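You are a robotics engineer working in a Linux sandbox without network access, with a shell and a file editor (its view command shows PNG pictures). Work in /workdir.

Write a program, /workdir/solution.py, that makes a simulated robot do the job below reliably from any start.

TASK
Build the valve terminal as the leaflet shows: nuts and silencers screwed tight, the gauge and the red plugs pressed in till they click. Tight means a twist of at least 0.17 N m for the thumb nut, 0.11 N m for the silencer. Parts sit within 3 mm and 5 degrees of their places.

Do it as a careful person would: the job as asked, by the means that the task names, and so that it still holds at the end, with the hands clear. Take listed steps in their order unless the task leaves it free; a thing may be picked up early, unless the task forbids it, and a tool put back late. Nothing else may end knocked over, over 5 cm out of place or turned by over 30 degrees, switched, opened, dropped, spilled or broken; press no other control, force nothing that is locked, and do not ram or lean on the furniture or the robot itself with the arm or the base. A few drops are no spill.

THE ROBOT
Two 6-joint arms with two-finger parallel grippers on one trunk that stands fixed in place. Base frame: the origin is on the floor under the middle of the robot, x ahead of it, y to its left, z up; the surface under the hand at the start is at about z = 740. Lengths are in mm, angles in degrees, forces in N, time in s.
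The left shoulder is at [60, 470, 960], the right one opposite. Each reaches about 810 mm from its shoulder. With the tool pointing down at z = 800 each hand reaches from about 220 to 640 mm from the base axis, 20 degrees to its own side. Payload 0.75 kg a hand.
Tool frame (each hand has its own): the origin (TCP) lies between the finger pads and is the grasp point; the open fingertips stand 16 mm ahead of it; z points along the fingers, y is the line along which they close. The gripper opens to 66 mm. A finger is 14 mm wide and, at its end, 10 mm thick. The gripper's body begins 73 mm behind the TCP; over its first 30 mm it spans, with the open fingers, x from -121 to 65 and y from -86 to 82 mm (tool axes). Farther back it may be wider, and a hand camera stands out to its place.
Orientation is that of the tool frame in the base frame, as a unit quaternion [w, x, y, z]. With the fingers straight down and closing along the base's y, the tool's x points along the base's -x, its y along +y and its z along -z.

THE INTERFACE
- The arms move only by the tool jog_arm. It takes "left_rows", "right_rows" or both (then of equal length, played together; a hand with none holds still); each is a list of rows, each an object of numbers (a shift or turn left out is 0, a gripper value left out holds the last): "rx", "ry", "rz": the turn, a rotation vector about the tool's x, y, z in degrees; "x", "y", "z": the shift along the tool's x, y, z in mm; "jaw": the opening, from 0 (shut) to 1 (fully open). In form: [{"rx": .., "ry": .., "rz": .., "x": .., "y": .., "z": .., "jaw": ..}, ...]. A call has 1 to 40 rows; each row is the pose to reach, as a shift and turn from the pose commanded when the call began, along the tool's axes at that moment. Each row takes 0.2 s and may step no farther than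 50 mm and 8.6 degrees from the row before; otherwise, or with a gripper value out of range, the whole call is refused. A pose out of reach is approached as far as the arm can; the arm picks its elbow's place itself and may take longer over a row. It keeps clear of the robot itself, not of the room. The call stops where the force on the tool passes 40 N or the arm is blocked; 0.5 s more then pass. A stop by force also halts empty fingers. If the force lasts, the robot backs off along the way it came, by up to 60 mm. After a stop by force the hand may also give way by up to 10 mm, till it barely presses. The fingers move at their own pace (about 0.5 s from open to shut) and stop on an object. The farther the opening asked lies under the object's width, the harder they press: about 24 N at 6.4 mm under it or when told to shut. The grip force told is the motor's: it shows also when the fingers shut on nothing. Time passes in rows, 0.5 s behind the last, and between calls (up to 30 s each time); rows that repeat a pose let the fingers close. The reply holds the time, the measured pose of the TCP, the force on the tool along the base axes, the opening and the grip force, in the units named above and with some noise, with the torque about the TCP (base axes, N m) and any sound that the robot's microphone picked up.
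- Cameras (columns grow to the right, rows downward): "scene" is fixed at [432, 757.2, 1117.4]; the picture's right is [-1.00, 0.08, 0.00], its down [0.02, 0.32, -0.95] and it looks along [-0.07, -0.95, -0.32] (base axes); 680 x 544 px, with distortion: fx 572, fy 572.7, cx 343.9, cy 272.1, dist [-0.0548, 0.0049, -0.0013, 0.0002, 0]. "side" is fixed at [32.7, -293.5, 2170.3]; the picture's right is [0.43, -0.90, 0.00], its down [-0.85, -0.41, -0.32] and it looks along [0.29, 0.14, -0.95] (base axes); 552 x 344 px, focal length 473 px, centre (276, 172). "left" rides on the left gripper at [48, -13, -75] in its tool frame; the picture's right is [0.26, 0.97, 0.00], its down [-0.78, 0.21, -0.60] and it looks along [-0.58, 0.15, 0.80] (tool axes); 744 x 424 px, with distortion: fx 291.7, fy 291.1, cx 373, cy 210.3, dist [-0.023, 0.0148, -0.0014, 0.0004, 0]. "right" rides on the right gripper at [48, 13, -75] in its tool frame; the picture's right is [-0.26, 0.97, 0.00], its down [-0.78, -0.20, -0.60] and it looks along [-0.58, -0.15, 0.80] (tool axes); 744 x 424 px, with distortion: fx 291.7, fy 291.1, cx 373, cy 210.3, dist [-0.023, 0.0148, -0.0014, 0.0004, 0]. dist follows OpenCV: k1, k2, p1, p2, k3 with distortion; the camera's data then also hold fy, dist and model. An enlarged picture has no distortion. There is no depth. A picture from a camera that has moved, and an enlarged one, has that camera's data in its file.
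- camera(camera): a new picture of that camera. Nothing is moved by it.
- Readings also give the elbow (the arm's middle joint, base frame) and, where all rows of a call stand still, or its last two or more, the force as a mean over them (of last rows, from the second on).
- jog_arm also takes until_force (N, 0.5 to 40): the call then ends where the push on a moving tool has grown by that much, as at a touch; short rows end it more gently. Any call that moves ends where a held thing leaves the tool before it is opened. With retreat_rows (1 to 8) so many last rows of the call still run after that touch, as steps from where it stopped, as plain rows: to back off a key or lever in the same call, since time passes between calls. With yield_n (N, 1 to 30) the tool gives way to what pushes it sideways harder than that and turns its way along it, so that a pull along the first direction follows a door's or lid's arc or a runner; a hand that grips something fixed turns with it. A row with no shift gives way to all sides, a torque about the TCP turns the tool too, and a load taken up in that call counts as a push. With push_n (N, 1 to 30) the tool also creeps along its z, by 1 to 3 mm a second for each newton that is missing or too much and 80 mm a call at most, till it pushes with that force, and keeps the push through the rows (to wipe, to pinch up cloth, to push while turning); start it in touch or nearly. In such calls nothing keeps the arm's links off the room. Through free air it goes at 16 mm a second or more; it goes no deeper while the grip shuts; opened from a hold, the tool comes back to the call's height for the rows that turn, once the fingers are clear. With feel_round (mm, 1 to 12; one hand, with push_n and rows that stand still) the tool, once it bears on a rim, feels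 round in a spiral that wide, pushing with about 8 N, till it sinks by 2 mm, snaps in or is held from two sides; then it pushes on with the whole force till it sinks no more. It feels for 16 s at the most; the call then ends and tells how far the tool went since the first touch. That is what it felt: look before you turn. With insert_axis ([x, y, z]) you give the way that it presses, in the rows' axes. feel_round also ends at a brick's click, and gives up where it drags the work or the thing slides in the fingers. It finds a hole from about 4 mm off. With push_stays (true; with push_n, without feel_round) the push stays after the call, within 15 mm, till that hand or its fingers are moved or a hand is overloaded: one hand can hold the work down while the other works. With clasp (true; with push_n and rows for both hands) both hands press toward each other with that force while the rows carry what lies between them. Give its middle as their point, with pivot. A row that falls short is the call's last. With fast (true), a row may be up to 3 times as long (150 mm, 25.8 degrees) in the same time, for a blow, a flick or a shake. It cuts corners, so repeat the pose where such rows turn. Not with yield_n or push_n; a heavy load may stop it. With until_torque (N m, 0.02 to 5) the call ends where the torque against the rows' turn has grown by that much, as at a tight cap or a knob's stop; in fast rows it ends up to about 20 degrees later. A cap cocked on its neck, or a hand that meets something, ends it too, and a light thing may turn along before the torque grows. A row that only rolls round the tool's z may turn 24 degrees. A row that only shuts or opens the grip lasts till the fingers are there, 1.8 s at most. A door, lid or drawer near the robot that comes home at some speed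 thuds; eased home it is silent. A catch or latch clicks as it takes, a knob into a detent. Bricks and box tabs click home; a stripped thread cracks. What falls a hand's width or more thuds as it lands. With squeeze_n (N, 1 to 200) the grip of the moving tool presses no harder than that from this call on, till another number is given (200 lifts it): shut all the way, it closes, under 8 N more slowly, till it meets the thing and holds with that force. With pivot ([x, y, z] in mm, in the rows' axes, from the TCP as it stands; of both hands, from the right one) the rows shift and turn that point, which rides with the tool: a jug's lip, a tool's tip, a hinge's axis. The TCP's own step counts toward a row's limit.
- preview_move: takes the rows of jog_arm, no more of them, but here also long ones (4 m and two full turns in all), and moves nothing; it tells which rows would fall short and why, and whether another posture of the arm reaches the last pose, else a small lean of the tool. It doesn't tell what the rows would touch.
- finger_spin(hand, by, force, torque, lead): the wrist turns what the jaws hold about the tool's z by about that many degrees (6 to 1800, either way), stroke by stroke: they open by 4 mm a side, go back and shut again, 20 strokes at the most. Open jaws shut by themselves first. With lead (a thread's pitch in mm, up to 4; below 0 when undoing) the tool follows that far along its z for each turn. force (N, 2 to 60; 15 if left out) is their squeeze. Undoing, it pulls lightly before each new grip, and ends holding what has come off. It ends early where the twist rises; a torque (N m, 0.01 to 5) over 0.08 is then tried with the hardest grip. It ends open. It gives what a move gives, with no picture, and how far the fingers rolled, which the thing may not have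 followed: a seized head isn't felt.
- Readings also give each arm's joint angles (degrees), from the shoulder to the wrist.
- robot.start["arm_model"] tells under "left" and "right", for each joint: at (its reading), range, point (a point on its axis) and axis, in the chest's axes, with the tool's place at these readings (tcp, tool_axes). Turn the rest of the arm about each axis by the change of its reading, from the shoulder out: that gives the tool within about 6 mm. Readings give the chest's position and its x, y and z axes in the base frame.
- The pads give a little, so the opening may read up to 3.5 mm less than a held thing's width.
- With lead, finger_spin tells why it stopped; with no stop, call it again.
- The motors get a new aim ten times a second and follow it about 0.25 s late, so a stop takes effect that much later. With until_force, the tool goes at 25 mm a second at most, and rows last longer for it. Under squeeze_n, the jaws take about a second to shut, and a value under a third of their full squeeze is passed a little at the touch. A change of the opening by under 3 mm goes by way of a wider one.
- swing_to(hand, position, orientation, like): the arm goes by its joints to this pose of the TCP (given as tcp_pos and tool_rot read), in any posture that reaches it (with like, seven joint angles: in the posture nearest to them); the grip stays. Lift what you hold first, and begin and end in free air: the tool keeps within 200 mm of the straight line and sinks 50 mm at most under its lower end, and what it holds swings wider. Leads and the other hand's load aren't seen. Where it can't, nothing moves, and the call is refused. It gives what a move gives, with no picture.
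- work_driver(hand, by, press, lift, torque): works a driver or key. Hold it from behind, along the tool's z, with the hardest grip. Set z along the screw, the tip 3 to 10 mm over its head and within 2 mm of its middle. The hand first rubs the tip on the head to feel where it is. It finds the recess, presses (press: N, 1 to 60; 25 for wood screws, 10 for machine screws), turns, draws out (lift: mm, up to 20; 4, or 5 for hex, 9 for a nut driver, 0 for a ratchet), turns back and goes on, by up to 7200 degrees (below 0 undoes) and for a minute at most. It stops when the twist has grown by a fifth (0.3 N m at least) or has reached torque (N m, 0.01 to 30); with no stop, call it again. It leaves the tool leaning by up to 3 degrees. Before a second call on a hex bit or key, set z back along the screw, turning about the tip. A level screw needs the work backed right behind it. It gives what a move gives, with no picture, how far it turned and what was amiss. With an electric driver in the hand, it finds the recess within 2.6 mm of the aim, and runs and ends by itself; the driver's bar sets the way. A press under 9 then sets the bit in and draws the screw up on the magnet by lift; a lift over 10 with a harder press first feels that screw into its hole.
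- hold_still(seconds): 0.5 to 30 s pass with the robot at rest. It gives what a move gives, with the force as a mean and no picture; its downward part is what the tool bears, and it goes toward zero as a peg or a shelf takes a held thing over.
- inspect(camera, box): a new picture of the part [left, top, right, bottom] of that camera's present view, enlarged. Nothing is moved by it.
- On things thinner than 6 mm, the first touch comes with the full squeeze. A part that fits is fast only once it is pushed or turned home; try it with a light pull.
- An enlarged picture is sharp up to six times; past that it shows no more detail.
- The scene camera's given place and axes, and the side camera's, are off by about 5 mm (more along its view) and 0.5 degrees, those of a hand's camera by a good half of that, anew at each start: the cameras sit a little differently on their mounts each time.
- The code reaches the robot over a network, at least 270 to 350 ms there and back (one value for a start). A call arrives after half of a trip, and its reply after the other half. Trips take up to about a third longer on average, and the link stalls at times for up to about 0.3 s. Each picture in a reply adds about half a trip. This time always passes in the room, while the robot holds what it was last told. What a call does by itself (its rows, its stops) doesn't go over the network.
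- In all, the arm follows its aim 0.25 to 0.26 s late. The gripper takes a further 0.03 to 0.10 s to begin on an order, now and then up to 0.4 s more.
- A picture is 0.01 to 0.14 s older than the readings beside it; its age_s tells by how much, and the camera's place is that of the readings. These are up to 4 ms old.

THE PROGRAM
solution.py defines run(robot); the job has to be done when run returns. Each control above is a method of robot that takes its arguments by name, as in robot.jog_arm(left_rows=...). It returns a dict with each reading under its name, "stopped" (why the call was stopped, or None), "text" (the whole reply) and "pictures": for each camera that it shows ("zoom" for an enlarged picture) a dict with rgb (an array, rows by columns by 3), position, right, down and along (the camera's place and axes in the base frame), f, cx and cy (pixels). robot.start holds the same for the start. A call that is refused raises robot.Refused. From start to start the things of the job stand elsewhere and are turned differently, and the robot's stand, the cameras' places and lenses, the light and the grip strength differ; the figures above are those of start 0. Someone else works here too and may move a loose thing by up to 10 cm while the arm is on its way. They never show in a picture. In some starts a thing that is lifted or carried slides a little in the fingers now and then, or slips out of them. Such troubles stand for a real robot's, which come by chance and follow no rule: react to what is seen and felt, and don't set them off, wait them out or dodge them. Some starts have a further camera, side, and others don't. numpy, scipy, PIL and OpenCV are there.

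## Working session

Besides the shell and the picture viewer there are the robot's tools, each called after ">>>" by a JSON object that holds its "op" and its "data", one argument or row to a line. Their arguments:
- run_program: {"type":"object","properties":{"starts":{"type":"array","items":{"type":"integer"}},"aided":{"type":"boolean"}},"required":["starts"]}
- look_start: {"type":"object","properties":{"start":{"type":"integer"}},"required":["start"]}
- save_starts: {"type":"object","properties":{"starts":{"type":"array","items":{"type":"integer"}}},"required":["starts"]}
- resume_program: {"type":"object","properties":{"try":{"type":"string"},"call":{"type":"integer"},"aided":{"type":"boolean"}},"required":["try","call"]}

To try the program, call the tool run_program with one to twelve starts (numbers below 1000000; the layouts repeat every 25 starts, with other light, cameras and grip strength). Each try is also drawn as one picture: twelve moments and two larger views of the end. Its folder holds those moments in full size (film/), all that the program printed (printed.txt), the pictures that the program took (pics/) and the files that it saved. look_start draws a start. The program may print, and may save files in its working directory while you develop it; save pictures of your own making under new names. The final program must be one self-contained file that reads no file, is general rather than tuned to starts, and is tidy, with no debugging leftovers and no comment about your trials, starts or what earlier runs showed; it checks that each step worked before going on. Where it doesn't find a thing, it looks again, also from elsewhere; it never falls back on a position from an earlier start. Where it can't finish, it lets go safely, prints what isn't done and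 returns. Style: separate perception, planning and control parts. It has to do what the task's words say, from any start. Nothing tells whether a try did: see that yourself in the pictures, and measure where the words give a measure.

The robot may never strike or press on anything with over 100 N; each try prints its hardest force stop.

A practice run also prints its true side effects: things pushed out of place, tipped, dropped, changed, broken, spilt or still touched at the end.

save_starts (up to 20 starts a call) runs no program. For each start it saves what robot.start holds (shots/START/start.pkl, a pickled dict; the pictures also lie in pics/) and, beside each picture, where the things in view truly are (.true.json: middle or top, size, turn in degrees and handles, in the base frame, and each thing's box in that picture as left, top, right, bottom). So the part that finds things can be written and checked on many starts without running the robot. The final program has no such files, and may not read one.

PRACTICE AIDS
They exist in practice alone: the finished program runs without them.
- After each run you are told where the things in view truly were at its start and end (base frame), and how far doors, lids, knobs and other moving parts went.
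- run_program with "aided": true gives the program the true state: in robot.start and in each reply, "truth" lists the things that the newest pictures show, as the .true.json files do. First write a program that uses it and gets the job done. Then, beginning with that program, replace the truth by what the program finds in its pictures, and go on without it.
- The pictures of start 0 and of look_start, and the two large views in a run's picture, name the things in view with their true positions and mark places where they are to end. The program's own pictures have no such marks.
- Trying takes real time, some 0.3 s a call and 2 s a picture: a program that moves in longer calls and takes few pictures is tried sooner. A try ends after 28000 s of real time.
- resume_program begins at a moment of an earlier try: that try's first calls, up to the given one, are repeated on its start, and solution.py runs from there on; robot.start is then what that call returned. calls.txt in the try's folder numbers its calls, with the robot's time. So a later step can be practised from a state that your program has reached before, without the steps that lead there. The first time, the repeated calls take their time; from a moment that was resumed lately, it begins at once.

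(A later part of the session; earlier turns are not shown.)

```bash
cd /workdir && cat src/10_geometry.py src/20_parts.py
```

```text
import itertools
from dataclasses import dataclass

import cv2
import numpy as np
from scipy.optimize import nnls
from scipy.spatial.transform import Rotation


# ======================================================================================
# Geometry: poses are 4 x 4 matrices; lengths in mm, angles in degrees
# ======================================================================================

X, Y, Z = np.eye(3)


def turn(vector):
    """Rotation matrix of a rotation vector in degrees."""
    return cv2.Rodrigues(np.radians(np.asarray(vector, float)))[0]


def turn_vector(rotation):
    return np.degrees(Rotation.from_matrix(rotation).as_rotvec())


def pose(position=(0, 0, 0), rotation=None):
    result = np.eye(4)
    result[:3, 3] = position
    if rotation is not None:
        result[:3, :3] = rotation
    return result


def turned(vector):
    return pose(rotation=turn(vector))


def yawed(angle):
    return turned(angle * Z)


def inverse(frame):
    back = frame[:3, :3].T
    return pose(-back @ frame[:3, 3], back)


def apply(frame, points):
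    return np.asarray(points, float) @ frame[:3, :3].T + frame[:3, 3]


def moved(frame, shift):
    return pose(shift) @ frame


def twist_pose(twist):
    """Pose of six numbers: a shift and a rotation vector."""
    return pose(twist[:3], turn(twist[3:]))


def pose_twist(frame):
    return np.r_[frame[:3, 3], turn_vector(frame[:3, :3])]


def adjoint(frame):
    """Turns a small twist in `frame` into the same motion in the frame that it is given in."""
    result = np.kron(np.eye(2), frame[:3, :3])
    result[:3, 3:] = np.radians(np.cross(frame[:3, 3], frame[:3, :3].T).T)
    return result


def spread(*deviations):
    return np.diag(np.square(deviations))


def unit(vector):
    return vector / np.maximum(np.linalg.norm(vector, axis=-1, keepdims=True), 1e-9)


def angle_between(a, b):
    return float(np.degrees(np.arccos(np.clip(unit(a) @ unit(b), -1, 1))))


def heading(vector):
    return float(np.degrees(np.arctan2(vector[1], vector[0])))


def wrap(angle):
    return (angle + 180.0) % 360.0 - 180.0


def turn_between(a, b):
    """The smallest turn that brings direction a onto direction b, as a rotation matrix."""
    axis = np.cross(a, b)
    return turn(angle_between(a, b) * (unit(axis) if np.linalg.norm(axis) > 1e-9 else Y))


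def grid(*lines):
    """All combinations of the values, one to a row."""
    return np.stack(np.meshgrid(*lines, indexing="ij"), -1).reshape(-1, len(lines)).astype(float)


def span(reach, step):
    return np.arange(-round(reach / step), round(reach / step) + 1) * step


@dataclass
class Solid:
    """A convex piece between two parallel polygons whose corners run anticlockwise about z."""
    bottom: np.ndarray
    top: np.ndarray
    colour: tuple
    painted: bool = False


def rectangle(x, y, z):
    return np.array([[x[0], y[0], z], [x[1], y[0], z], [x[1], y[1], z], [x[0], y[1], z]], float)


def circle(radius, z, at=(0, 0), corners=24):
    angles = np.arange(corners) * 2 * np.pi / corners
    radius = radius * 2 / (1 + np.cos(np.pi / corners))
    return np.c_[at[0] + radius * np.cos(angles), at[1] + radius * np.sin(angles), np.full(corners, z)]


def block(x, y, z, colour):
    return Solid(rectangle(x, y, z[0]), rectangle(x, y, z[1]), colour)


def rod(radius, z, colour, at=(0, 0), top_radius=None, corners=24):
    return Solid(circle(radius, z[0], at, corners), circle(top_radius or radius, z[1], at, corners), colour)


def paint(outline, colour):
    """A flat mark, such as a gasket or the mouth of a hole, on a level face."""
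    return Solid(outline - 0.02 * Z, outline + 0.05 * Z, colour, painted=True)


class Shape:
    """A union of convex solids that casts rays and lists its visible edges."""

    def __init__(self, solids):
        self.solids = solids
        most = max(len(solid.top) for solid in solids) + 2
        planes, ends, sides, owners = [], [], [], []
        for index, solid in enumerate(solids):
            low, high = solid.bottom, solid.top
            count = len(low)
            this, after = np.arange(count), (np.arange(count) + 1) % count
            normals = np.r_[unit(np.cross(low[after] - low, high - low)), [-Z, Z]]
            faces = np.c_[normals, -np.sum(normals * np.r_[low, low[:1], high[:1]], axis=1)]
            planes.append(faces[np.minimum(np.arange(most), count + 1)])
            lid = np.full(count, count + 1)
            groups = [(high, high[after], lid if solid.painted else this, lid)]
            if not solid.painted:
                groups += [(low, low[after], this, lid - 1), (low[after], high[after], this, after)]
            for start, end, first, second in groups:
                ends.append(np.stack([start, end], 1))
                sides.append(np.stack([faces[first], faces[second]], 1))
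                owners.append(np.full(count, index))
        self.planes = np.array(planes)
        self.edge_ends, self.edge_sides, self.edge_owner = map(np.concatenate, (ends, sides, owners))
        bend = np.sum(self.edge_sides[:, 0, :3] * self.edge_sides[:, 1, :3], axis=1)
        self.edge_sharp = (bend < 0.5) | (bend > 0.99999)
        corners = [np.r_[solid.bottom, solid.top] for solid in solids]
        self.corners = np.concatenate(corners)
        self.centres = np.array([points.mean(0) for points in corners])
        self.radii = np.array([np.linalg.norm(points - points.mean(0), axis=1).max() for points in corners])
        self.colours = np.array([solid.colour for solid in solids], float)
        self.middle = (self.corners.min(0) + self.corners.max(0)) / 2
        self.radius = float(np.linalg.norm(self.corners - self.middle, axis=1).max())

    def cast(self, origin, rays):
        """For each ray: the multiple of it at which it first hits, the solid hit and the normal there."""
        depth = np.full(len(rays), np.inf)
        solid = np.full(len(rays), -1)
        normal = np.zeros((len(rays), 3))
        towards = self.centres - origin
        ahead = unit(rays) @ towards.T
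        ray, piece = np.nonzero((np.sum(towards ** 2, 1) - ahead ** 2 < self.radii ** 2) & (ahead > -self.radii))
        if len(ray) == 0:
            return depth, solid, normal
        height = (self.planes[..., :3] @ origin + self.planes[..., 3])[piece]
        slope = np.einsum("nfk,nk->nf", self.planes[piece, :, :3], rays[ray])
        slope[slope == 0] = 1e-12
        crossing = -height / slope
        entries = np.where(slope < 0, crossing, -np.inf)
        face = entries.argmax(1)
        enter = entries[np.arange(len(face)), face]
        hit = np.nonzero((enter < np.where(slope > 0, crossing, np.inf).min(1)) & (enter > 0))[0]
        hit = hit[np.argsort(-enter[hit])]
        depth[ray[hit]] = enter[hit]
        solid[ray[hit]] = piece[hit]
        normal[ray[hit]] = self.planes[piece[hit], face[hit], :3]
        return depth, solid, normal

    def facing_edges(self, eye):
        """Indices of the outline and of the sharp edges that face the eye."""
        facing = self.edge_sides[..., :3] @ eye + self.edge_sides[..., 3] > 0
        return np.nonzero((facing[:, 0] != facing[:, 1]) | (facing.all(1) & self.edge_sharp))[0]


@dataclass
class Body:
    shape: Shape
    frame: np.ndarray


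# ======================================================================================
# The things of the job. A part's origin is the middle of its foot; z is up when it stands.
# The station's origin lies on the manifold's top face under the middle valve, with the ports toward -x.
# ======================================================================================

FULL_OPENING = 66.0
TABLE_TOP = 740.0
MANIFOLD_HEIGHT = 36.0
VALVE_PLACES = (56.0, 28.0, 0.0, -28.0, -56.0)
PORTS = (-47.0, -71.0)
PORT_TOP = 10.0
PIN_TOP = 7.5
STUDS = ((-10.0, 90.0), (-10.0, -90.0))
STUD_TOP = 53.5
EXHAUSTS = ((12.0, -140.0), (-66.0, -140.0))
GAUGE_PORT = (-27.0, -180.0)
MAT_X, MAT_Y = (-130.0, 550.0), (-800.0, 360.0)

MAT, ALUMINIUM, STEEL, GREY = (98, 125, 112), (200, 200, 198), (150, 150, 140), (162, 167, 169)
DARK, BLACK, WHITE, HOLE = (68, 69, 71), (48, 48, 49), (216, 216, 214), (85, 85, 80)
BLUE, GREEN, ORANGE, RED = (64, 126, 196), (70, 152, 90), (208, 98, 66), (188, 48, 52)
BRASS, OLIVE, BRONZE, YELLOW = (164, 139, 68), (88, 102, 52), (158, 116, 68), (210, 165, 40)


def manifold_shape():
    solids = [block((-84, 34), (-204, 110), (-30, 0), ALUMINIUM),
              block((-90, 42), (-233, 139), (-MANIFOLD_HEIGHT, -30), DARK)]
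    for y in VALVE_PLACES:
        solids.append(paint(rectangle((-26, 26), (y - 10.5, y + 10.5), 0), DARK))
        solids += [paint(circle(2.2, 0.05, (x, y), 12), STEEL) for x in (2, -4, -10)]
        solids += [rod(2, (0, PIN_TOP), HOLE, (x, y), 1.2, 12) for x in (-19, 12)]
        for x in PORTS:
            solids += [rod(6.8, (0, 8), ALUMINIUM, (x, y), corners=16), rod(7.2, (8, PORT_TOP), BLUE, (x, y)),
                       paint(circle(3.3, PORT_TOP, (x, y), 16), HOLE)]
    solids += [rod(3, (0, STUD_TOP), STEEL, at, corners=16) for at in STUDS]
    solids += [paint(circle(5.2, 0, at), HOLE) for at in EXHAUSTS]
    return Shape(solids + [paint(circle(4.4, 0, GAUGE_PORT), HOLE)])


def leaflet_shape():
    """A board that leans back along x, cut into level strips."""
    rims = [rectangle((x - 96, x - 92), (-210, 210), x * 265 / 188) for x in np.linspace(0, 188, 20)]
    return Shape([Solid(low, high, WHITE) for low, high in zip(rims, rims[1:])])


def valve_shape(colour):
    return Shape([block((3.8, 27), (-10.7, 10.7), (30, 45.3), colour), block((-27, 27), (-11, 11), (0, 30), GREY),
                  block((-27.6, -27), (-10, 10), (3, 25.7), BLACK), paint(circle(2, 45.3, (20.7, 0), 12), YELLOW)])


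def finger_solids(opening):
    """Both fingers in the tool's frame, from their tips back to the gripper's body."""
    sections = [(16.6, 5.2, 0.4, 2.3), (-24, 17.4, 3.5, 19), (-34, 25, 5, 25), (-60, 30, 7, 27)]
    solids = []
    for side in (1, -1):
        rings = [rectangle((-half, half), sorted([side * (opening / 2 + inner), side * (opening / 2 + outer)]), z)
                 for z, half, inner, outer in sections]
        solids += [Solid(back, front, BLACK) for front, back in zip(rings, rings[1:])]
    return solids


MANIFOLD = manifold_shape()
BENCH = Shape([block(MAT_X, MAT_Y, (-MANIFOLD_HEIGHT - 20, -MANIFOLD_HEIGHT), MAT),
               block((-30, 145), (-411, -294), (-MANIFOLD_HEIGHT, -20), GREY)])
LEAFLET = leaflet_shape()


@dataclass
class Pinch:
    """Where the pads may meet a part: the line along which they close, a point on it and the width there."""
    axis: np.ndarray
    point: tuple
    width: float


@dataclass(eq=False)
class Kind:
    """A sort of part. Its shape's first solid has the colour that gives it away.

    `ups` are its own directions that may point up when it rests, and `alike` is the turn about z
    after which it fits its seat just the same (0 for any turn)."""
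    name: str
    shape: Shape
    ups: tuple
    pinches: tuple
    alike: float
    is_round: bool = False

    def rests(self):
        """Its poses at rest on a level face, with its middle over the origin."""
        frames = [pose(rotation=turn_between(up, Z)) for up in self.ups]
        return [moved(frame, -np.r_[apply(frame, self.shape.middle)[:2], apply(frame, self.shape.corners)[:, 2].min()])
                for frame in frames]


def valve_kind(name, colour):
    return Kind(name, valve_shape(colour), (Z, Y, -Y, X, -X, np.array([0.445, 0, -0.895])),
                (Pinch(X, (0, 0, 22), 54), Pinch(Y, (0, 0, 20), 22)), 360)


BLUE_VALVE = valve_kind("blue valve", BLUE)
GREEN_VALVE = valve_kind("green valve", GREEN)
ORANGE_VALVE = valve_kind("orange valve", ORANGE)
BLANK = Kind("blanking block",
             Shape([block((-27, 27), (-11, 11), (0, 30), BLACK), block((8.2, 24.2), (-8.1, 8.1), (30, 33.4), WHITE)]),
             (Z, Y, -Y, X, -X, np.array([0.096, 0, -0.995])), (Pinch(X, (0, 0, 22), 54), Pinch(Y, (0, 0, 18), 22)), 360)
BAR = Kind("clamp bar",
           Shape([block((-8, 8), (-102, 102), (0, 10), BRASS)]
                 + [paint(circle(3.7, 10, (0, y)), (70, 55, 25)) for y in (90, -90)]),
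           (Z, X), (Pinch(X, (0, 0, 6), 16), Pinch(Z, (0, 0, 5), 10)), 180)
NUT = Kind("thumb nut",
           Shape([rod(12.2, (4, 18.3), BLACK), rod(9.4, (0, 4), BLACK),
                  paint(circle(3.3, 18.3, corners=16), (8, 8, 8))]),
           (Z, X, -Z), (Pinch(Y, (0, 0, 12), 24.4),), 0, True)
SILENCER = Kind("silencer",
                Shape([rod(8.5, (22.5, 43.2), BRONZE, top_radius=6.3), rod(9.8, (7.6, 22.5), OLIVE),
                       rod(4.9, (0, 7.6), OLIVE), rod(6.3, (43.2, 45), BRONZE, top_radius=4.7)]),
                (Z, X), (Pinch(Y, (0, 0, 17), 19.6),), 0, True)
GAUGE = Kind("gauge",
             Shape([rod(17.9, (17, 34.8), BLACK, corners=32), rod(3.7, (0, 8), OLIVE), rod(6.4, (8, 17), OLIVE),
                    paint(circle(15.9, 34.8, corners=32), WHITE)]),
             (Z, X, -Z), (Pinch(Y, (0, 0, 26), 35.8),), 360, True)
PLUG = Kind("red plug",
            Shape([rod(6, (8.8, 25.6), RED), rod(2.8, (0, 8.8), RED), rod(6, (25.6, 27), RED, top_radius=4.7)]),
            (Z, X, -Z), (Pinch(Y, (0, 0, 19), 12),), 0, True)
KINDS = (BLUE_VALVE, GREEN_VALVE, ORANGE_VALVE, BAR, GAUGE, BLANK, SILENCER, PLUG, NUT)


@dataclass
class Step:
    """One part of the leaflet: its seat in the station, how far above it the part enters, and how it is fixed."""
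    kind: Kind
    where: str
    seat: np.ndarray
    entry: float
    fixing: str
    twist: float = 0.0


STEPS = (
    [Step(kind, f"on place {index + 1}", pose((0, VALVE_PLACES[index], 0)), PIN_TOP, "set")
     for kind, index in ((BLUE_VALVE, 0), (GREEN_VALVE, 1), (BLUE_VALVE, 3), (ORANGE_VALVE, 4), (BLANK, 2))]
    + [Step(BAR, "over the studs", pose((STUDS[0][0], 0, 30)), STUD_TOP - 30, "set")]
    + [Step(NUT, f"on the {side} stud", pose((*at, 40)), STUD_TOP - 40, "screw", 0.17)
       for side, at in zip(("left", "right"), STUDS)]
    + [Step(SILENCER, f"in the {side} exhaust", pose((*at, -7)), 7, "screw", 0.11)
       for side, at in zip(("far", "near"), EXHAUSTS)]
    + [Step(GAUGE, "in its port", pose((*GAUGE_PORT, -8)), 8, "press")]
    + [Step(PLUG, f"in the {side} port of the blanked place", pose((x, 0, 1.2)), PORT_TOP - 1.2, "press")
       for side, x in zip(("far", "near"), PORTS)])
```

```bash
cd /workdir && cat src/30_fit.py src/35_detect.py
```

```text
# ======================================================================================
# Perception: pictures, and fitting a shape's edges to them
# ======================================================================================

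COLOUR_AXES = np.array([[1 / 3, 1 / 3, 1 / 3], [0.8, -0.8, 0], [-0.4, -0.4, 0.8]], np.float32)


class Picture:
    """A picture without distortion. `frame` is the camera's pose: x right, y down, z along."""

    def __init__(self, data):
        self.f, self.centre = float(data["f"]), np.array([data["cx"], data["cy"]], float)
        rgb = np.ascontiguousarray(data["rgb"][..., :3])
        if data.get("dist") is not None:
            lens = np.array([[self.f, 0, data["cx"] - 0.5], [0, data["fy"], data["cy"] - 0.5], [0, 0, 1]])
            plain = np.array([[self.f, 0, data["cx"] - 0.5], [0, self.f, data["cy"] - 0.5], [0, 0, 1]])
            maps = cv2.initUndistortRectifyMap(lens, np.array(data["dist"]), None, plain, rgb.shape[1::-1], cv2.CV_32F)
            rgb = cv2.remap(rgb, *maps, cv2.INTER_CUBIC, borderMode=cv2.BORDER_REPLICATE)
        self.centre -= 0.5
        self.rgb = rgb
        self.size = np.array(rgb.shape[1::-1])
        axes = np.column_stack([data["right"], data["down"], data["along"]])
        self.frame = pose(data["position"], Rotation.from_matrix(axes).as_matrix())
        self._blurred = {}

    def mat_colour(self):
        """The colour in which the mat shows, or None when little of it does."""
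        colours = self.rgb[::4, ::4].reshape(-1, 3).astype(float)
        red, green, blue = colours.T
        mat = colours[(green > 1.1 * red) & (green < 1.65 * red) & (green > 0.97 * blue) & (green > 60)]
        return np.median(mat, axis=0) if len(mat) > 0.04 * len(colours) else None

    def balance(self, mat_colour):
        """Takes out the camera's brightness and colour cast."""
        rgb = self.rgb * (np.array(MAT) / mat_colour)
        glare = self.rgb.max(2) > 250
        rgb[glare] = rgb[glare].max(1, keepdims=True)
        self.rgb = np.clip(rgb.round(), 0, 255).astype(np.uint8)

    def project(self, points):
        """Pixels of points given in the camera's frame."""
        return points[..., :2] / np.maximum(points[..., 2:], 1e-3) * self.f + self.centre

    def rays(self, pixels):
        flat = (pixels - self.centre) / self.f
        return np.concatenate([flat, np.ones_like(flat[..., :1])], -1)

    def shows(self, pixels, margin=0.0):
        return np.all((pixels >= margin) & (pixels <= self.size - 1 - margin), axis=-1)

    def colours_at(self, pixels, blur):
        """Brightness and two colour differences at a two-dimensional array of pixels."""
        if blur not in self._blurred:
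            self._blurred[blur] = cv2.GaussianBlur(self.rgb.astype(np.float32) @ COLOUR_AXES.T, (0, 0), blur)
        pixels = pixels.astype(np.float32)
        return cv2.remap(self._blurred[blur], pixels, None, cv2.INTER_LINEAR, borderMode=cv2.BORDER_REPLICATE)


@dataclass
class Hits:
    depth: np.ndarray
    body: np.ndarray
    solid: np.ndarray
    normal: np.ndarray
    colour: np.ndarray


def cast_rays(bodies, rays):
    """What rays from the camera meet first; the bodies' frames are given in the camera's frame."""
    count = len(rays)
    hits = Hits(np.full(count, np.inf), np.full(count, -1), np.full(count, -1), np.zeros((count, 3)),
                np.zeros((count, 3)))
    for index, body in enumerate(bodies):
        rotation = body.frame[:3, :3]
        depth, solid, normal = body.shape.cast(-body.frame[:3, 3] @ rotation, rays @ rotation)
        nearer = depth < hits.depth
        hits.depth[nearer], hits.body[nearer], hits.solid[nearer] = depth[nearer], index, solid[nearer]
        hits.normal[nearer] = normal[nearer] @ rotation.T
        hits.colour[nearer] = body.shape.colours[solid[nearer]]
    return hits


def expected_colours(hits, up):
    """The colours that hits should show, and by how much the light may change their brightness."""
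    level = np.clip(hits.normal @ up, 0, 1)
    colours = hits.colour @ COLOUR_AXES.T * (0.62 + 0.38 * level)[:, None]
    return colours, colours[:, 0] * (0.3 - 0.18 * level) + 4


@dataclass
class EdgeSamples:
    """Points on a shape's visible edges, with the change of colour that is expected across each."""
    edge: np.ndarray
    share: np.ndarray
    points: np.ndarray
    pixels: np.ndarray
    normals: np.ndarray
    contrast: np.ndarray

    def pick(self, chosen):
        return EdgeSamples(*(values[chosen] for values in vars(self).values()))


def sample_edges(picture, body, others, up, step, guard):
    """Samples the body's edges, leaving out what is hidden or lies within `guard` pixels of a nearer thing."""
    shape = body.shape
    edges = shape.facing_edges(inverse(body.frame)[:3, 3])
    ends = apply(body.frame, shape.edge_ends[edges])
    lengths = np.linalg.norm(ends[:, 1] - ends[:, 0], axis=1) * picture.f / np.maximum(ends[..., 2].mean(1), 40)
    along = np.r_[0, np.cumsum(lengths)]
    marks = np.arange(step / 2, along[-1], step)
    which = np.searchsorted(along, marks) - 1
    share = (marks - along[which]) / lengths[which]
    direction = ends[which, 1] - ends[which, 0]
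    seen = ends[which, 0] + share[:, None] * direction
    pixels = picture.project(seen)
    tangent = picture.project(seen + 0.1 * unit(direction)) - pixels
    normals = unit(tangent[:, ::-1] * [1, -1])
    samples = EdgeSamples(edges[which], share, apply(inverse(body.frame), seen), pixels, normals, seen)
    samples = samples.pick((seen[:, 2] > 15) & picture.shows(pixels, 4))
    if len(samples.edge) > 1500:
        samples = samples.pick(np.linspace(0, len(samples.edge) - 1, 1500).astype(int))
    count, depth = len(samples.edge), samples.contrast[:, 2]
    offsets = np.array([-1.0, 1.0, 0.0, -guard, guard])[:, None, None]
    hits = cast_rays([body] + others, picture.rays((samples.pixels + offsets * samples.normals).reshape(-1, 2)))
    colours, doubt = expected_colours(hits, up)
    colours, doubt = colours.reshape(5, count, 3), doubt.reshape(5, count)
    owner, solid, near = hits.body.reshape(5, count), hits.solid.reshape(5, count), hits.depth.reshape(5, count)
    normal = hits.normal.reshape(5, count, 3)
    visible = (near[2] > depth - 0.4) & ((owner[:2] == 0) & (solid[:2] == shape.edge_owner[samples.edge])).any(0)
    visible &= ~((owner[3:] > 0) & (near[3:] < depth - 2 - 3 * guard * depth / picture.f)).any(0)
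    contrast = colours[1] - colours[0]
    visible &= (np.abs(contrast).sum(1) > 6) | (np.sum(normal[0] * normal[1], 1) < 0.5)
    contrast[:, 0] = np.sign(contrast[:, 0]) * np.maximum(np.abs(contrast[:, 0]) - 0.8 * (doubt[0] + doubt[1]), 0)
    contrast[(owner[:2] < 0).any(0)] = 0
    samples.contrast = contrast
    return samples.pick(visible)


def edge_response(picture, samples, pixels, pitch):
    """How strongly the picture shows each sample's edge at pixels (samples x places x 2), from 0 to 1."""
    across = samples.normals[:, None] * pitch
    change = picture.colours_at(pixels + across, 0.8 * pitch) - picture.colours_at(pixels - across, 0.8 * pitch)
    known = np.linalg.norm(samples.contrast, axis=1) > 10
    signed = np.einsum("npk,nk->np", change, unit(samples.contrast))
    strength = np.where(known[:, None], np.maximum(signed, 0), 0.6 * np.linalg.norm(change, axis=2))
    return strength / (strength + 12)


def find_edges(picture, samples, pitch, reach):
    """The three best edges across each sample: their offsets in pixels and their strengths."""
    offsets = np.arange(-reach - 1, reach + 2) * pitch
    response = edge_response(picture, samples, samples.pixels[:, None] + offsets[:, None] * samples.normals[:, None],
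                             pitch)
    before, here, after = response[:, :-2], response[:, 1:-1], response[:, 2:]
    peaks = np.where((here > before) & (here >= after) & (here > 0.17), here, 0)
    places = offsets[1:-1] + pitch * 0.5 * (before - after) / np.minimum(before - 2 * here + after, -1e-6)
    best = np.argsort(-peaks, axis=1)[:, :3]
    strengths = np.take_along_axis(peaks, best, 1)
    return np.where(strengths > 0, np.take_along_axis(places, best, 1), 1e3), strengths


def best_shift(picture, samples, pitch, reach):
    """The shift of all samples within the picture at which they meet the most edges."""
    samples = samples.pick(np.linspace(0, len(samples.edge) - 1, min(len(samples.edge), 250)).astype(int))
    line = np.arange(-int(reach / pitch), int(reach / pitch) + 1) * pitch
    shifts = np.stack(np.meshgrid(line, line), -1).reshape(-1, 2)
    scores = edge_response(picture, samples, samples.pixels[:, None] + shifts, pitch).mean(0)
    return shifts[np.argmax(scores * (1 - 0.15 * np.sum(shifts ** 2, 1) / reach ** 2))]


def pixel_jacobian(picture, frame, points, normals):
    """How far points move along their normals in the picture for a twist in the body's frame."""
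    seen = apply(frame, points)
    pull = np.c_[normals, -np.sum(normals * seen[:, :2], 1) / seen[:, 2]] * (picture.f / seen[:, 2:])
    pull = pull @ frame[:3, :3]
    return np.c_[pull, np.radians(np.cross(points, pull))]


@dataclass
class Fit:
    """A shape's pose in the camera's frame; `information` is what the pictures alone tell of its twist."""
    frame: np.ndarray
    information: np.ndarray
    support: float
    samples: int


def fit_shape(pictures, shape, guess, prior, others, up, slack):
    """Fits the shape to pictures taken from one place.

    `guess` is its pose in the camera's frame, `prior` the covariance of a twist about that pose, `others`
    are the bodies round it, and `slack` (mm) is how far to the side it is looked for."""
    frame, weight_of_prior = guess, np.linalg.inv(prior)
    distance = max(apply(guess, shape.middle)[2], 60)
    sharpest = max(picture.f for picture in pictures)
    coarse = np.clip(slack * sharpest / distance / 6, 1, max(1, min(shape.radius, 25) * sharpest / distance / 12))
    pitches = [2 ** level for level in range(int(round(np.log2(coarse))), -1, -1)]
    samples = sample_edges(pictures[0], Body(shape, frame), others, up, 3, 2)
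    if len(samples.edge) > 10 and slack * pictures[0].f / distance > 4:
        pitch = max(1, int(pitches[0] * pictures[0].f / sharpest))
        shift = best_shift(pictures[0], samples, pitch, min(slack * pictures[0].f / distance, 25 * pitch))
        frame = moved(frame, np.r_[shift, 0] * np.median(apply(frame, samples.points)[:, 2]) / pictures[0].f)
    information, support, count = np.zeros((6, 6)), 0.0, 0
    for pitch, reach in [(pitches[0], 6)] + [(pitch, 4) for pitch in pitches] + [(1, 3)]:
        found = []
        for picture in pictures:
            own = max(1, int(round(pitch * picture.f / sharpest)))
            samples = sample_edges(picture, Body(shape, frame), others, up, 3, 2 + own * reach / 2)
            if len(samples.edge):
                found.append((picture, samples, own, *find_edges(picture, samples, own, reach)))
        if not found:
            return Fit(guess, np.zeros((6, 6)), 0.0, 0)
        for tolerance in reach * np.array([0.6, 0.45, 0.35, 0.3]):
            information, pull, agreeing, count = np.zeros((6, 6)), np.zeros(6), 0.0, 0
            for picture, samples, own, offsets, strengths in found:
                now = np.sum((picture.project(apply(frame, samples.points)) - samples.pixels) * samples.normals, 1)
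                misses = offsets - now[:, None]
                scale = np.maximum(tolerance * own, 0.12 * picture.f / distance)
                weights = strengths / (1 + (misses / scale) ** 2) ** 2
                chosen = weights.argmax(1)[:, None]
                miss, weight = np.take_along_axis(misses, chosen, 1)[:, 0], np.take_along_axis(weights, chosen, 1)[:, 0]
                noise = 0.5 * own + 0.1 * picture.f / distance
                weight = weight * min(1.0, 60 / len(miss)) / noise ** 2
                jacobian = pixel_jacobian(picture, frame, samples.points, samples.normals)
                information += jacobian.T @ (jacobian * weight[:, None])
                pull += jacobian.T @ (miss * weight)
                clear = np.linalg.norm(samples.contrast, axis=1) > 10
                agreeing += np.sum(clear & (np.abs(miss) < 1.2 + 0.35 * picture.f / distance))
                count += int(clear.sum())
            away = pose_twist(inverse(guess) @ frame)
            frame = frame @ twist_pose(np.linalg.solve(information + weight_of_prior, pull - weight_of_prior @ away))
            support = agreeing / max(count, 1)
    return Fit(frame, information, float(support), count)


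# ======================================================================================
# Perception: finding loose things in wide pictures
# ======================================================================================

PALETTE = np.array([MAT, ALUMINIUM, GREY, DARK, BLACK, WHITE, BLUE, GREEN, ORANGE, RED, BRASS, OLIVE, BRONZE], float)
SHADES = np.array([(0.62, 1.45), (0.25, 1.3), (0.28, 1.3), (0.25, 1.7), (0.2, 2.0), (0.4, 1.2)] + 7 * [(0.33, 1.3)])
WORST_MISFIT = 90
UNKNOWN = -1


def palette_indices(colours):
    return np.linalg.norm(np.asarray(colours, float)[..., None, :] - PALETTE, axis=-1).argmin(-1)


def colour_misfits(rgb):
    """How badly each colour of the palette explains each pixel, in any shade that the light may give it."""
    rgb = cv2.GaussianBlur(rgb.astype(np.float32), (0, 0), 0.6)
    power = np.sum(rgb ** 2, 2)
    misfits = []
    for colour, shades in zip(PALETTE.astype(np.float32), SHADES.astype(np.float32)):
        along, strength = rgb @ colour, colour @ colour
        shade = np.clip(along / strength, *shades)
        doubt = 3 + 0.017 * np.sqrt(power) + 0.17 * shade * max(0, np.linalg.norm(colour - colour.mean()) - 20)
        misfits.append(np.clip(10 * (power - 2 * shade * along + shade ** 2 * strength) / doubt ** 2, 0, WORST_MISFIT))
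    return np.array(misfits).astype(np.uint8)


class View:
    """A wide picture, with what each pixel should show of the things that are known so far."""

    def __init__(self, picture, camera):
        self.picture, self.camera, self.eye = picture, camera, camera[:3, 3]
        self.misfits = colour_misfits(picture.rgb)
        self.depth = np.full(picture.rgb.shape[:2], np.inf, np.float32)
        self.expected = np.full(picture.rgb.shape[:2], UNKNOWN, np.int8)
        self._background = None

    def add(self, body, colours_known=True):
        seen = Body(body.shape, inverse(self.camera) @ body.frame)
        corners, size = apply(seen.frame, body.shape.corners), self.picture.size
        outline = self.picture.project(corners) if corners[:, 2].min() > 1 else np.array([0 * size, size])
        (left, top), (right, bottom) = (np.clip([outline.min(0), outline.max(0) + 2], 0, size) // 2).astype(int)
        if right <= left or bottom <= top or corners[:, 2].max() < 1:
            return
        hits = cast_rays([seen], self.picture.rays(2 * grid(range(top, bottom), range(left, right))[:, ::-1] + 0.5))
        colours = palette_indices(body.shape.colours)[hits.solid] if colours_known else np.full(len(hits.solid), UNKNOWN)
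        depth, colours = (values.reshape(bottom - top, -1).repeat(2, 0).repeat(2, 1) for values in (hits.depth, colours))
        window = np.s_[2 * top:2 * bottom, 2 * left:2 * right]
        nearer = depth < self.depth[window]
        self.depth[window][nearer], self.expected[window][nearer] = depth[nearer], colours[nearer]
        self._background = None

    @property
    def background(self):
        """How badly the known things explain each pixel; below zero where nothing can be told."""
        if self._background is None:
            self._background = np.full(self.expected.shape, WORST_MISFIT, np.int16)
            for index in np.unique(self.expected):
                reach = 11 if index == UNKNOWN else 5
                near = cv2.dilate((self.expected == index).astype(np.uint8), np.ones((reach, reach), np.uint8)) > 0
                self._background[near] = np.minimum(self._background[near],
                                                    -1 if index == UNKNOWN else self.misfits[index][near])
        return self._background

    def _look_up(self, points):
        seen = apply(inverse(self.camera), points)
        pixels = self.picture.project(seen).round()
        u, v = np.moveaxis(np.clip(pixels, 0, self.picture.size - 1).astype(int), -1, 0)
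        return u, v, self.picture.shows(pixels) & (seen[..., 2] < self.depth[v, u] + 6) & (self.background[v, u] >= 0)

    def shows(self, points):
        return self._look_up(points)[2]

    def evidence(self, points, colours):
        """How much better things of these colours at these points would explain the picture, and how many show."""
        u, v, shown = self._look_up(points)
        gain = (self.background[v, u] - self.misfits[colours, v, u]) / WORST_MISFIT
        return np.sum(gain * shown, -1), shown.sum(-1)

    def blobs(self, colour):
        """Directions from the eye toward the patches of this colour that nothing known explains."""
        mask = (self.misfits[palette_indices(colour)] < 0.35 * WORST_MISFIT) & (self.background > 0.6 * WORST_MISFIT)
        _, _, stats, middles = cv2.connectedComponentsWithStats(mask.astype(np.uint8))
        u, v = middles[1:].round().astype(int).T
        area = stats[1:, 4] * (np.minimum(self.depth[v, u], 600) / self.picture.f) ** 2
        chosen = (area > 45) & (stats[1:, 4] > 14)
        return self.picture.rays(middles[1:][chosen]) @ self.camera[:3, :3].T


def surface_points(shape, frame, eye, step):
    """Points of the shape that the eye sees, `step` mm apart across its view, and their colours."""
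    eye = apply(inverse(frame), eye)
    along = unit(shape.middle - eye)
    across = turn_between(Z, along)[:, :2].T
    reach = 1.1 * np.abs((shape.corners - shape.middle) @ across.T).max(0)
    rays = shape.middle - eye + grid(span(reach[0], step), span(reach[1], step)) @ across
    depth, solid, _ = shape.cast(eye, rays)
    hit = solid >= 0
    return apply(frame, eye + rays[hit] * depth[hit, None]), palette_indices(shape.colours)[solid[hit]]


@dataclass
class Match:
    """A pose of a thing; `score` is the area (mm²) of the pictures that it explains, `quality` the share."""
    frame: np.ndarray
    score: float
    quality: float


def best_match(views, shape, frames, shifts, step):
    """The best of these poses of the shape, each tried at all of the level shifts."""
    best = Match(frames[0], -np.inf, 0.0)
    for frame in frames:
        gain, shown, whole = np.zeros(len(shifts)), np.zeros(len(shifts)), 0
        for view in views:
            points, colours = surface_points(shape, frame, view.eye, step)
            more = view.evidence(points + shifts[:, None], colours)
            gain, shown, whole = gain + more[0], shown + more[1], max(whole, len(points))
        index = gain.argmax()
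        if gain[index] * step ** 2 > best.score:
            best = Match(moved(frame, shifts[index]), gain[index] * step ** 2, gain[index] / max(shown[index], whole))
    return best


def refined(views, shape, match, yaws, reach, step):
    """The best pose near a match."""
    middle = apply(match.frame, shape.middle)
    frames = [pose(middle) @ yawed(yaw) @ moved(match.frame, -middle) for yaw in yaws]
    return best_match(views, shape, frames, grid(span(reach, reach / 3), span(reach, reach / 3), [0]), step)


def clearest(views, point, count):
    """The views that show the most round this point, from the nearest."""
    around = point + grid(span(16, 8), span(16, 8), [0])
    merits = np.array([view.shows(around).mean() ** 2 / np.linalg.norm(point - view.eye) for view in views])
    return [views[index] for index in np.argsort(-merits)[:count] if merits[index] > 0]


def match_at_blob(views, kind, eye, ray, level):
    """The pose at rest on that level in which a part of this kind best explains a patch of its colour."""
    shape, matches = kind.shape, []
    views = clearest(views, eye + ray * (level + 15 - eye[2]) / ray[2], 3)
    turn_step, step = (6, 3.0) if kind is BAR else (20, max(1.8, shape.radius / 11))
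    for rest in kind.rests():
        upright = kind.is_round and abs(rest[2, 2]) > 0.9
        frames = [yawed(yaw) @ rest for yaw in ([0] if upright else range(0, 180 if kind is BAR else 360, turn_step))]
        keys = [apply(frame, shape.centres[0]) for frame in frames]
        frames = [moved(frame, eye + ray * (level + key[2] - eye[2]) / ray[2] - key) for frame, key in zip(frames, keys)]
        match = best_match(views, shape, frames, grid(span(8, 4), span(8, 4), [0]), step)
        for scale in (1.0, 0.5):
            if kind is BAR:
                match = best_match(views, shape, [match.frame], np.outer(span(90, 5), match.frame[:3, 1]), step)
            match = refined(views, shape, match, [0] if upright else scale * span(turn_step / 2, turn_step / 4),
                            5 * scale, step)
        matches.append(match)
        if match.quality > 0.72:
            break
    return max(matches, key=lambda match: match.score)


def find_parts(views, kind, count, levels_under):
    """Poses of at most `count` parts of this kind, which then count as known in the views.

    `levels_under(eye, ray)` gives the heights of the faces on which a thing seen that way may rest."""
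    blobs = [(view.eye, ray) for view in views for ray in view.blobs(kind.shape.colours[0]) if ray[2] < -0.1]
    blobs.sort(key=lambda blob: unit(blob[1])[2])
    matches, tried = [], []
    for eye, ray in blobs:
        if any(np.linalg.norm(np.cross(unit(ray), point - eye)) < reach for point, reach in tried):
            continue
        for level in levels_under(eye, ray):
            match = match_at_blob(views, kind, eye, ray, level)
            tried.append((eye + ray * (level + 15 - eye[2]) / ray[2], 8))
            if match.quality > 0.3:
                matches.append(match)
            if match.quality > 0.5:
                tried.append((apply(match.frame, kind.shape.centres[0]), kind.shape.radii[0] * 0.8))
    found = []
    while matches and len(found) < count:
        match = matches.pop(int(np.argmax([match.score * match.quality for match in matches])))
        middle = apply(match.frame, kind.shape.middle)
        again = best_match(clearest(views, middle, 5), kind.shape, [match.frame], np.zeros((1, 3)), 2.0)
        note('match', kind.name, middle, match.frame[2, :3], heading(match.frame[:, 0]), match.score, match.quality, again.quality)
        if again.quality > 0.3:
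            found.append(match.frame)
            for view in views:
                view.add(Body(kind.shape, match.frame))
    return found


def find_leaflet(views, station):
    """The leaflet's pose; it stands somewhere behind the manifold and faces the robot."""
    behind = station @ pose((370, -60, -MANIFOLD_HEIGHT))
    match = best_match(views, LEAFLET, [behind @ yawed(yaw) for yaw in span(36, 9)],
                       grid(span(140, 20), span(300, 30), [0]), 25)
    for scale in (1.0, 0.5, 0.2):
        match = refined(views, LEAFLET, match, scale * span(6, 2), 24 * scale, 12)
    note('leaflet', match.frame[:3, 3], heading(match.frame[:, 0]), match.quality)
    return match.frame if match.quality > 0.15 else None
```

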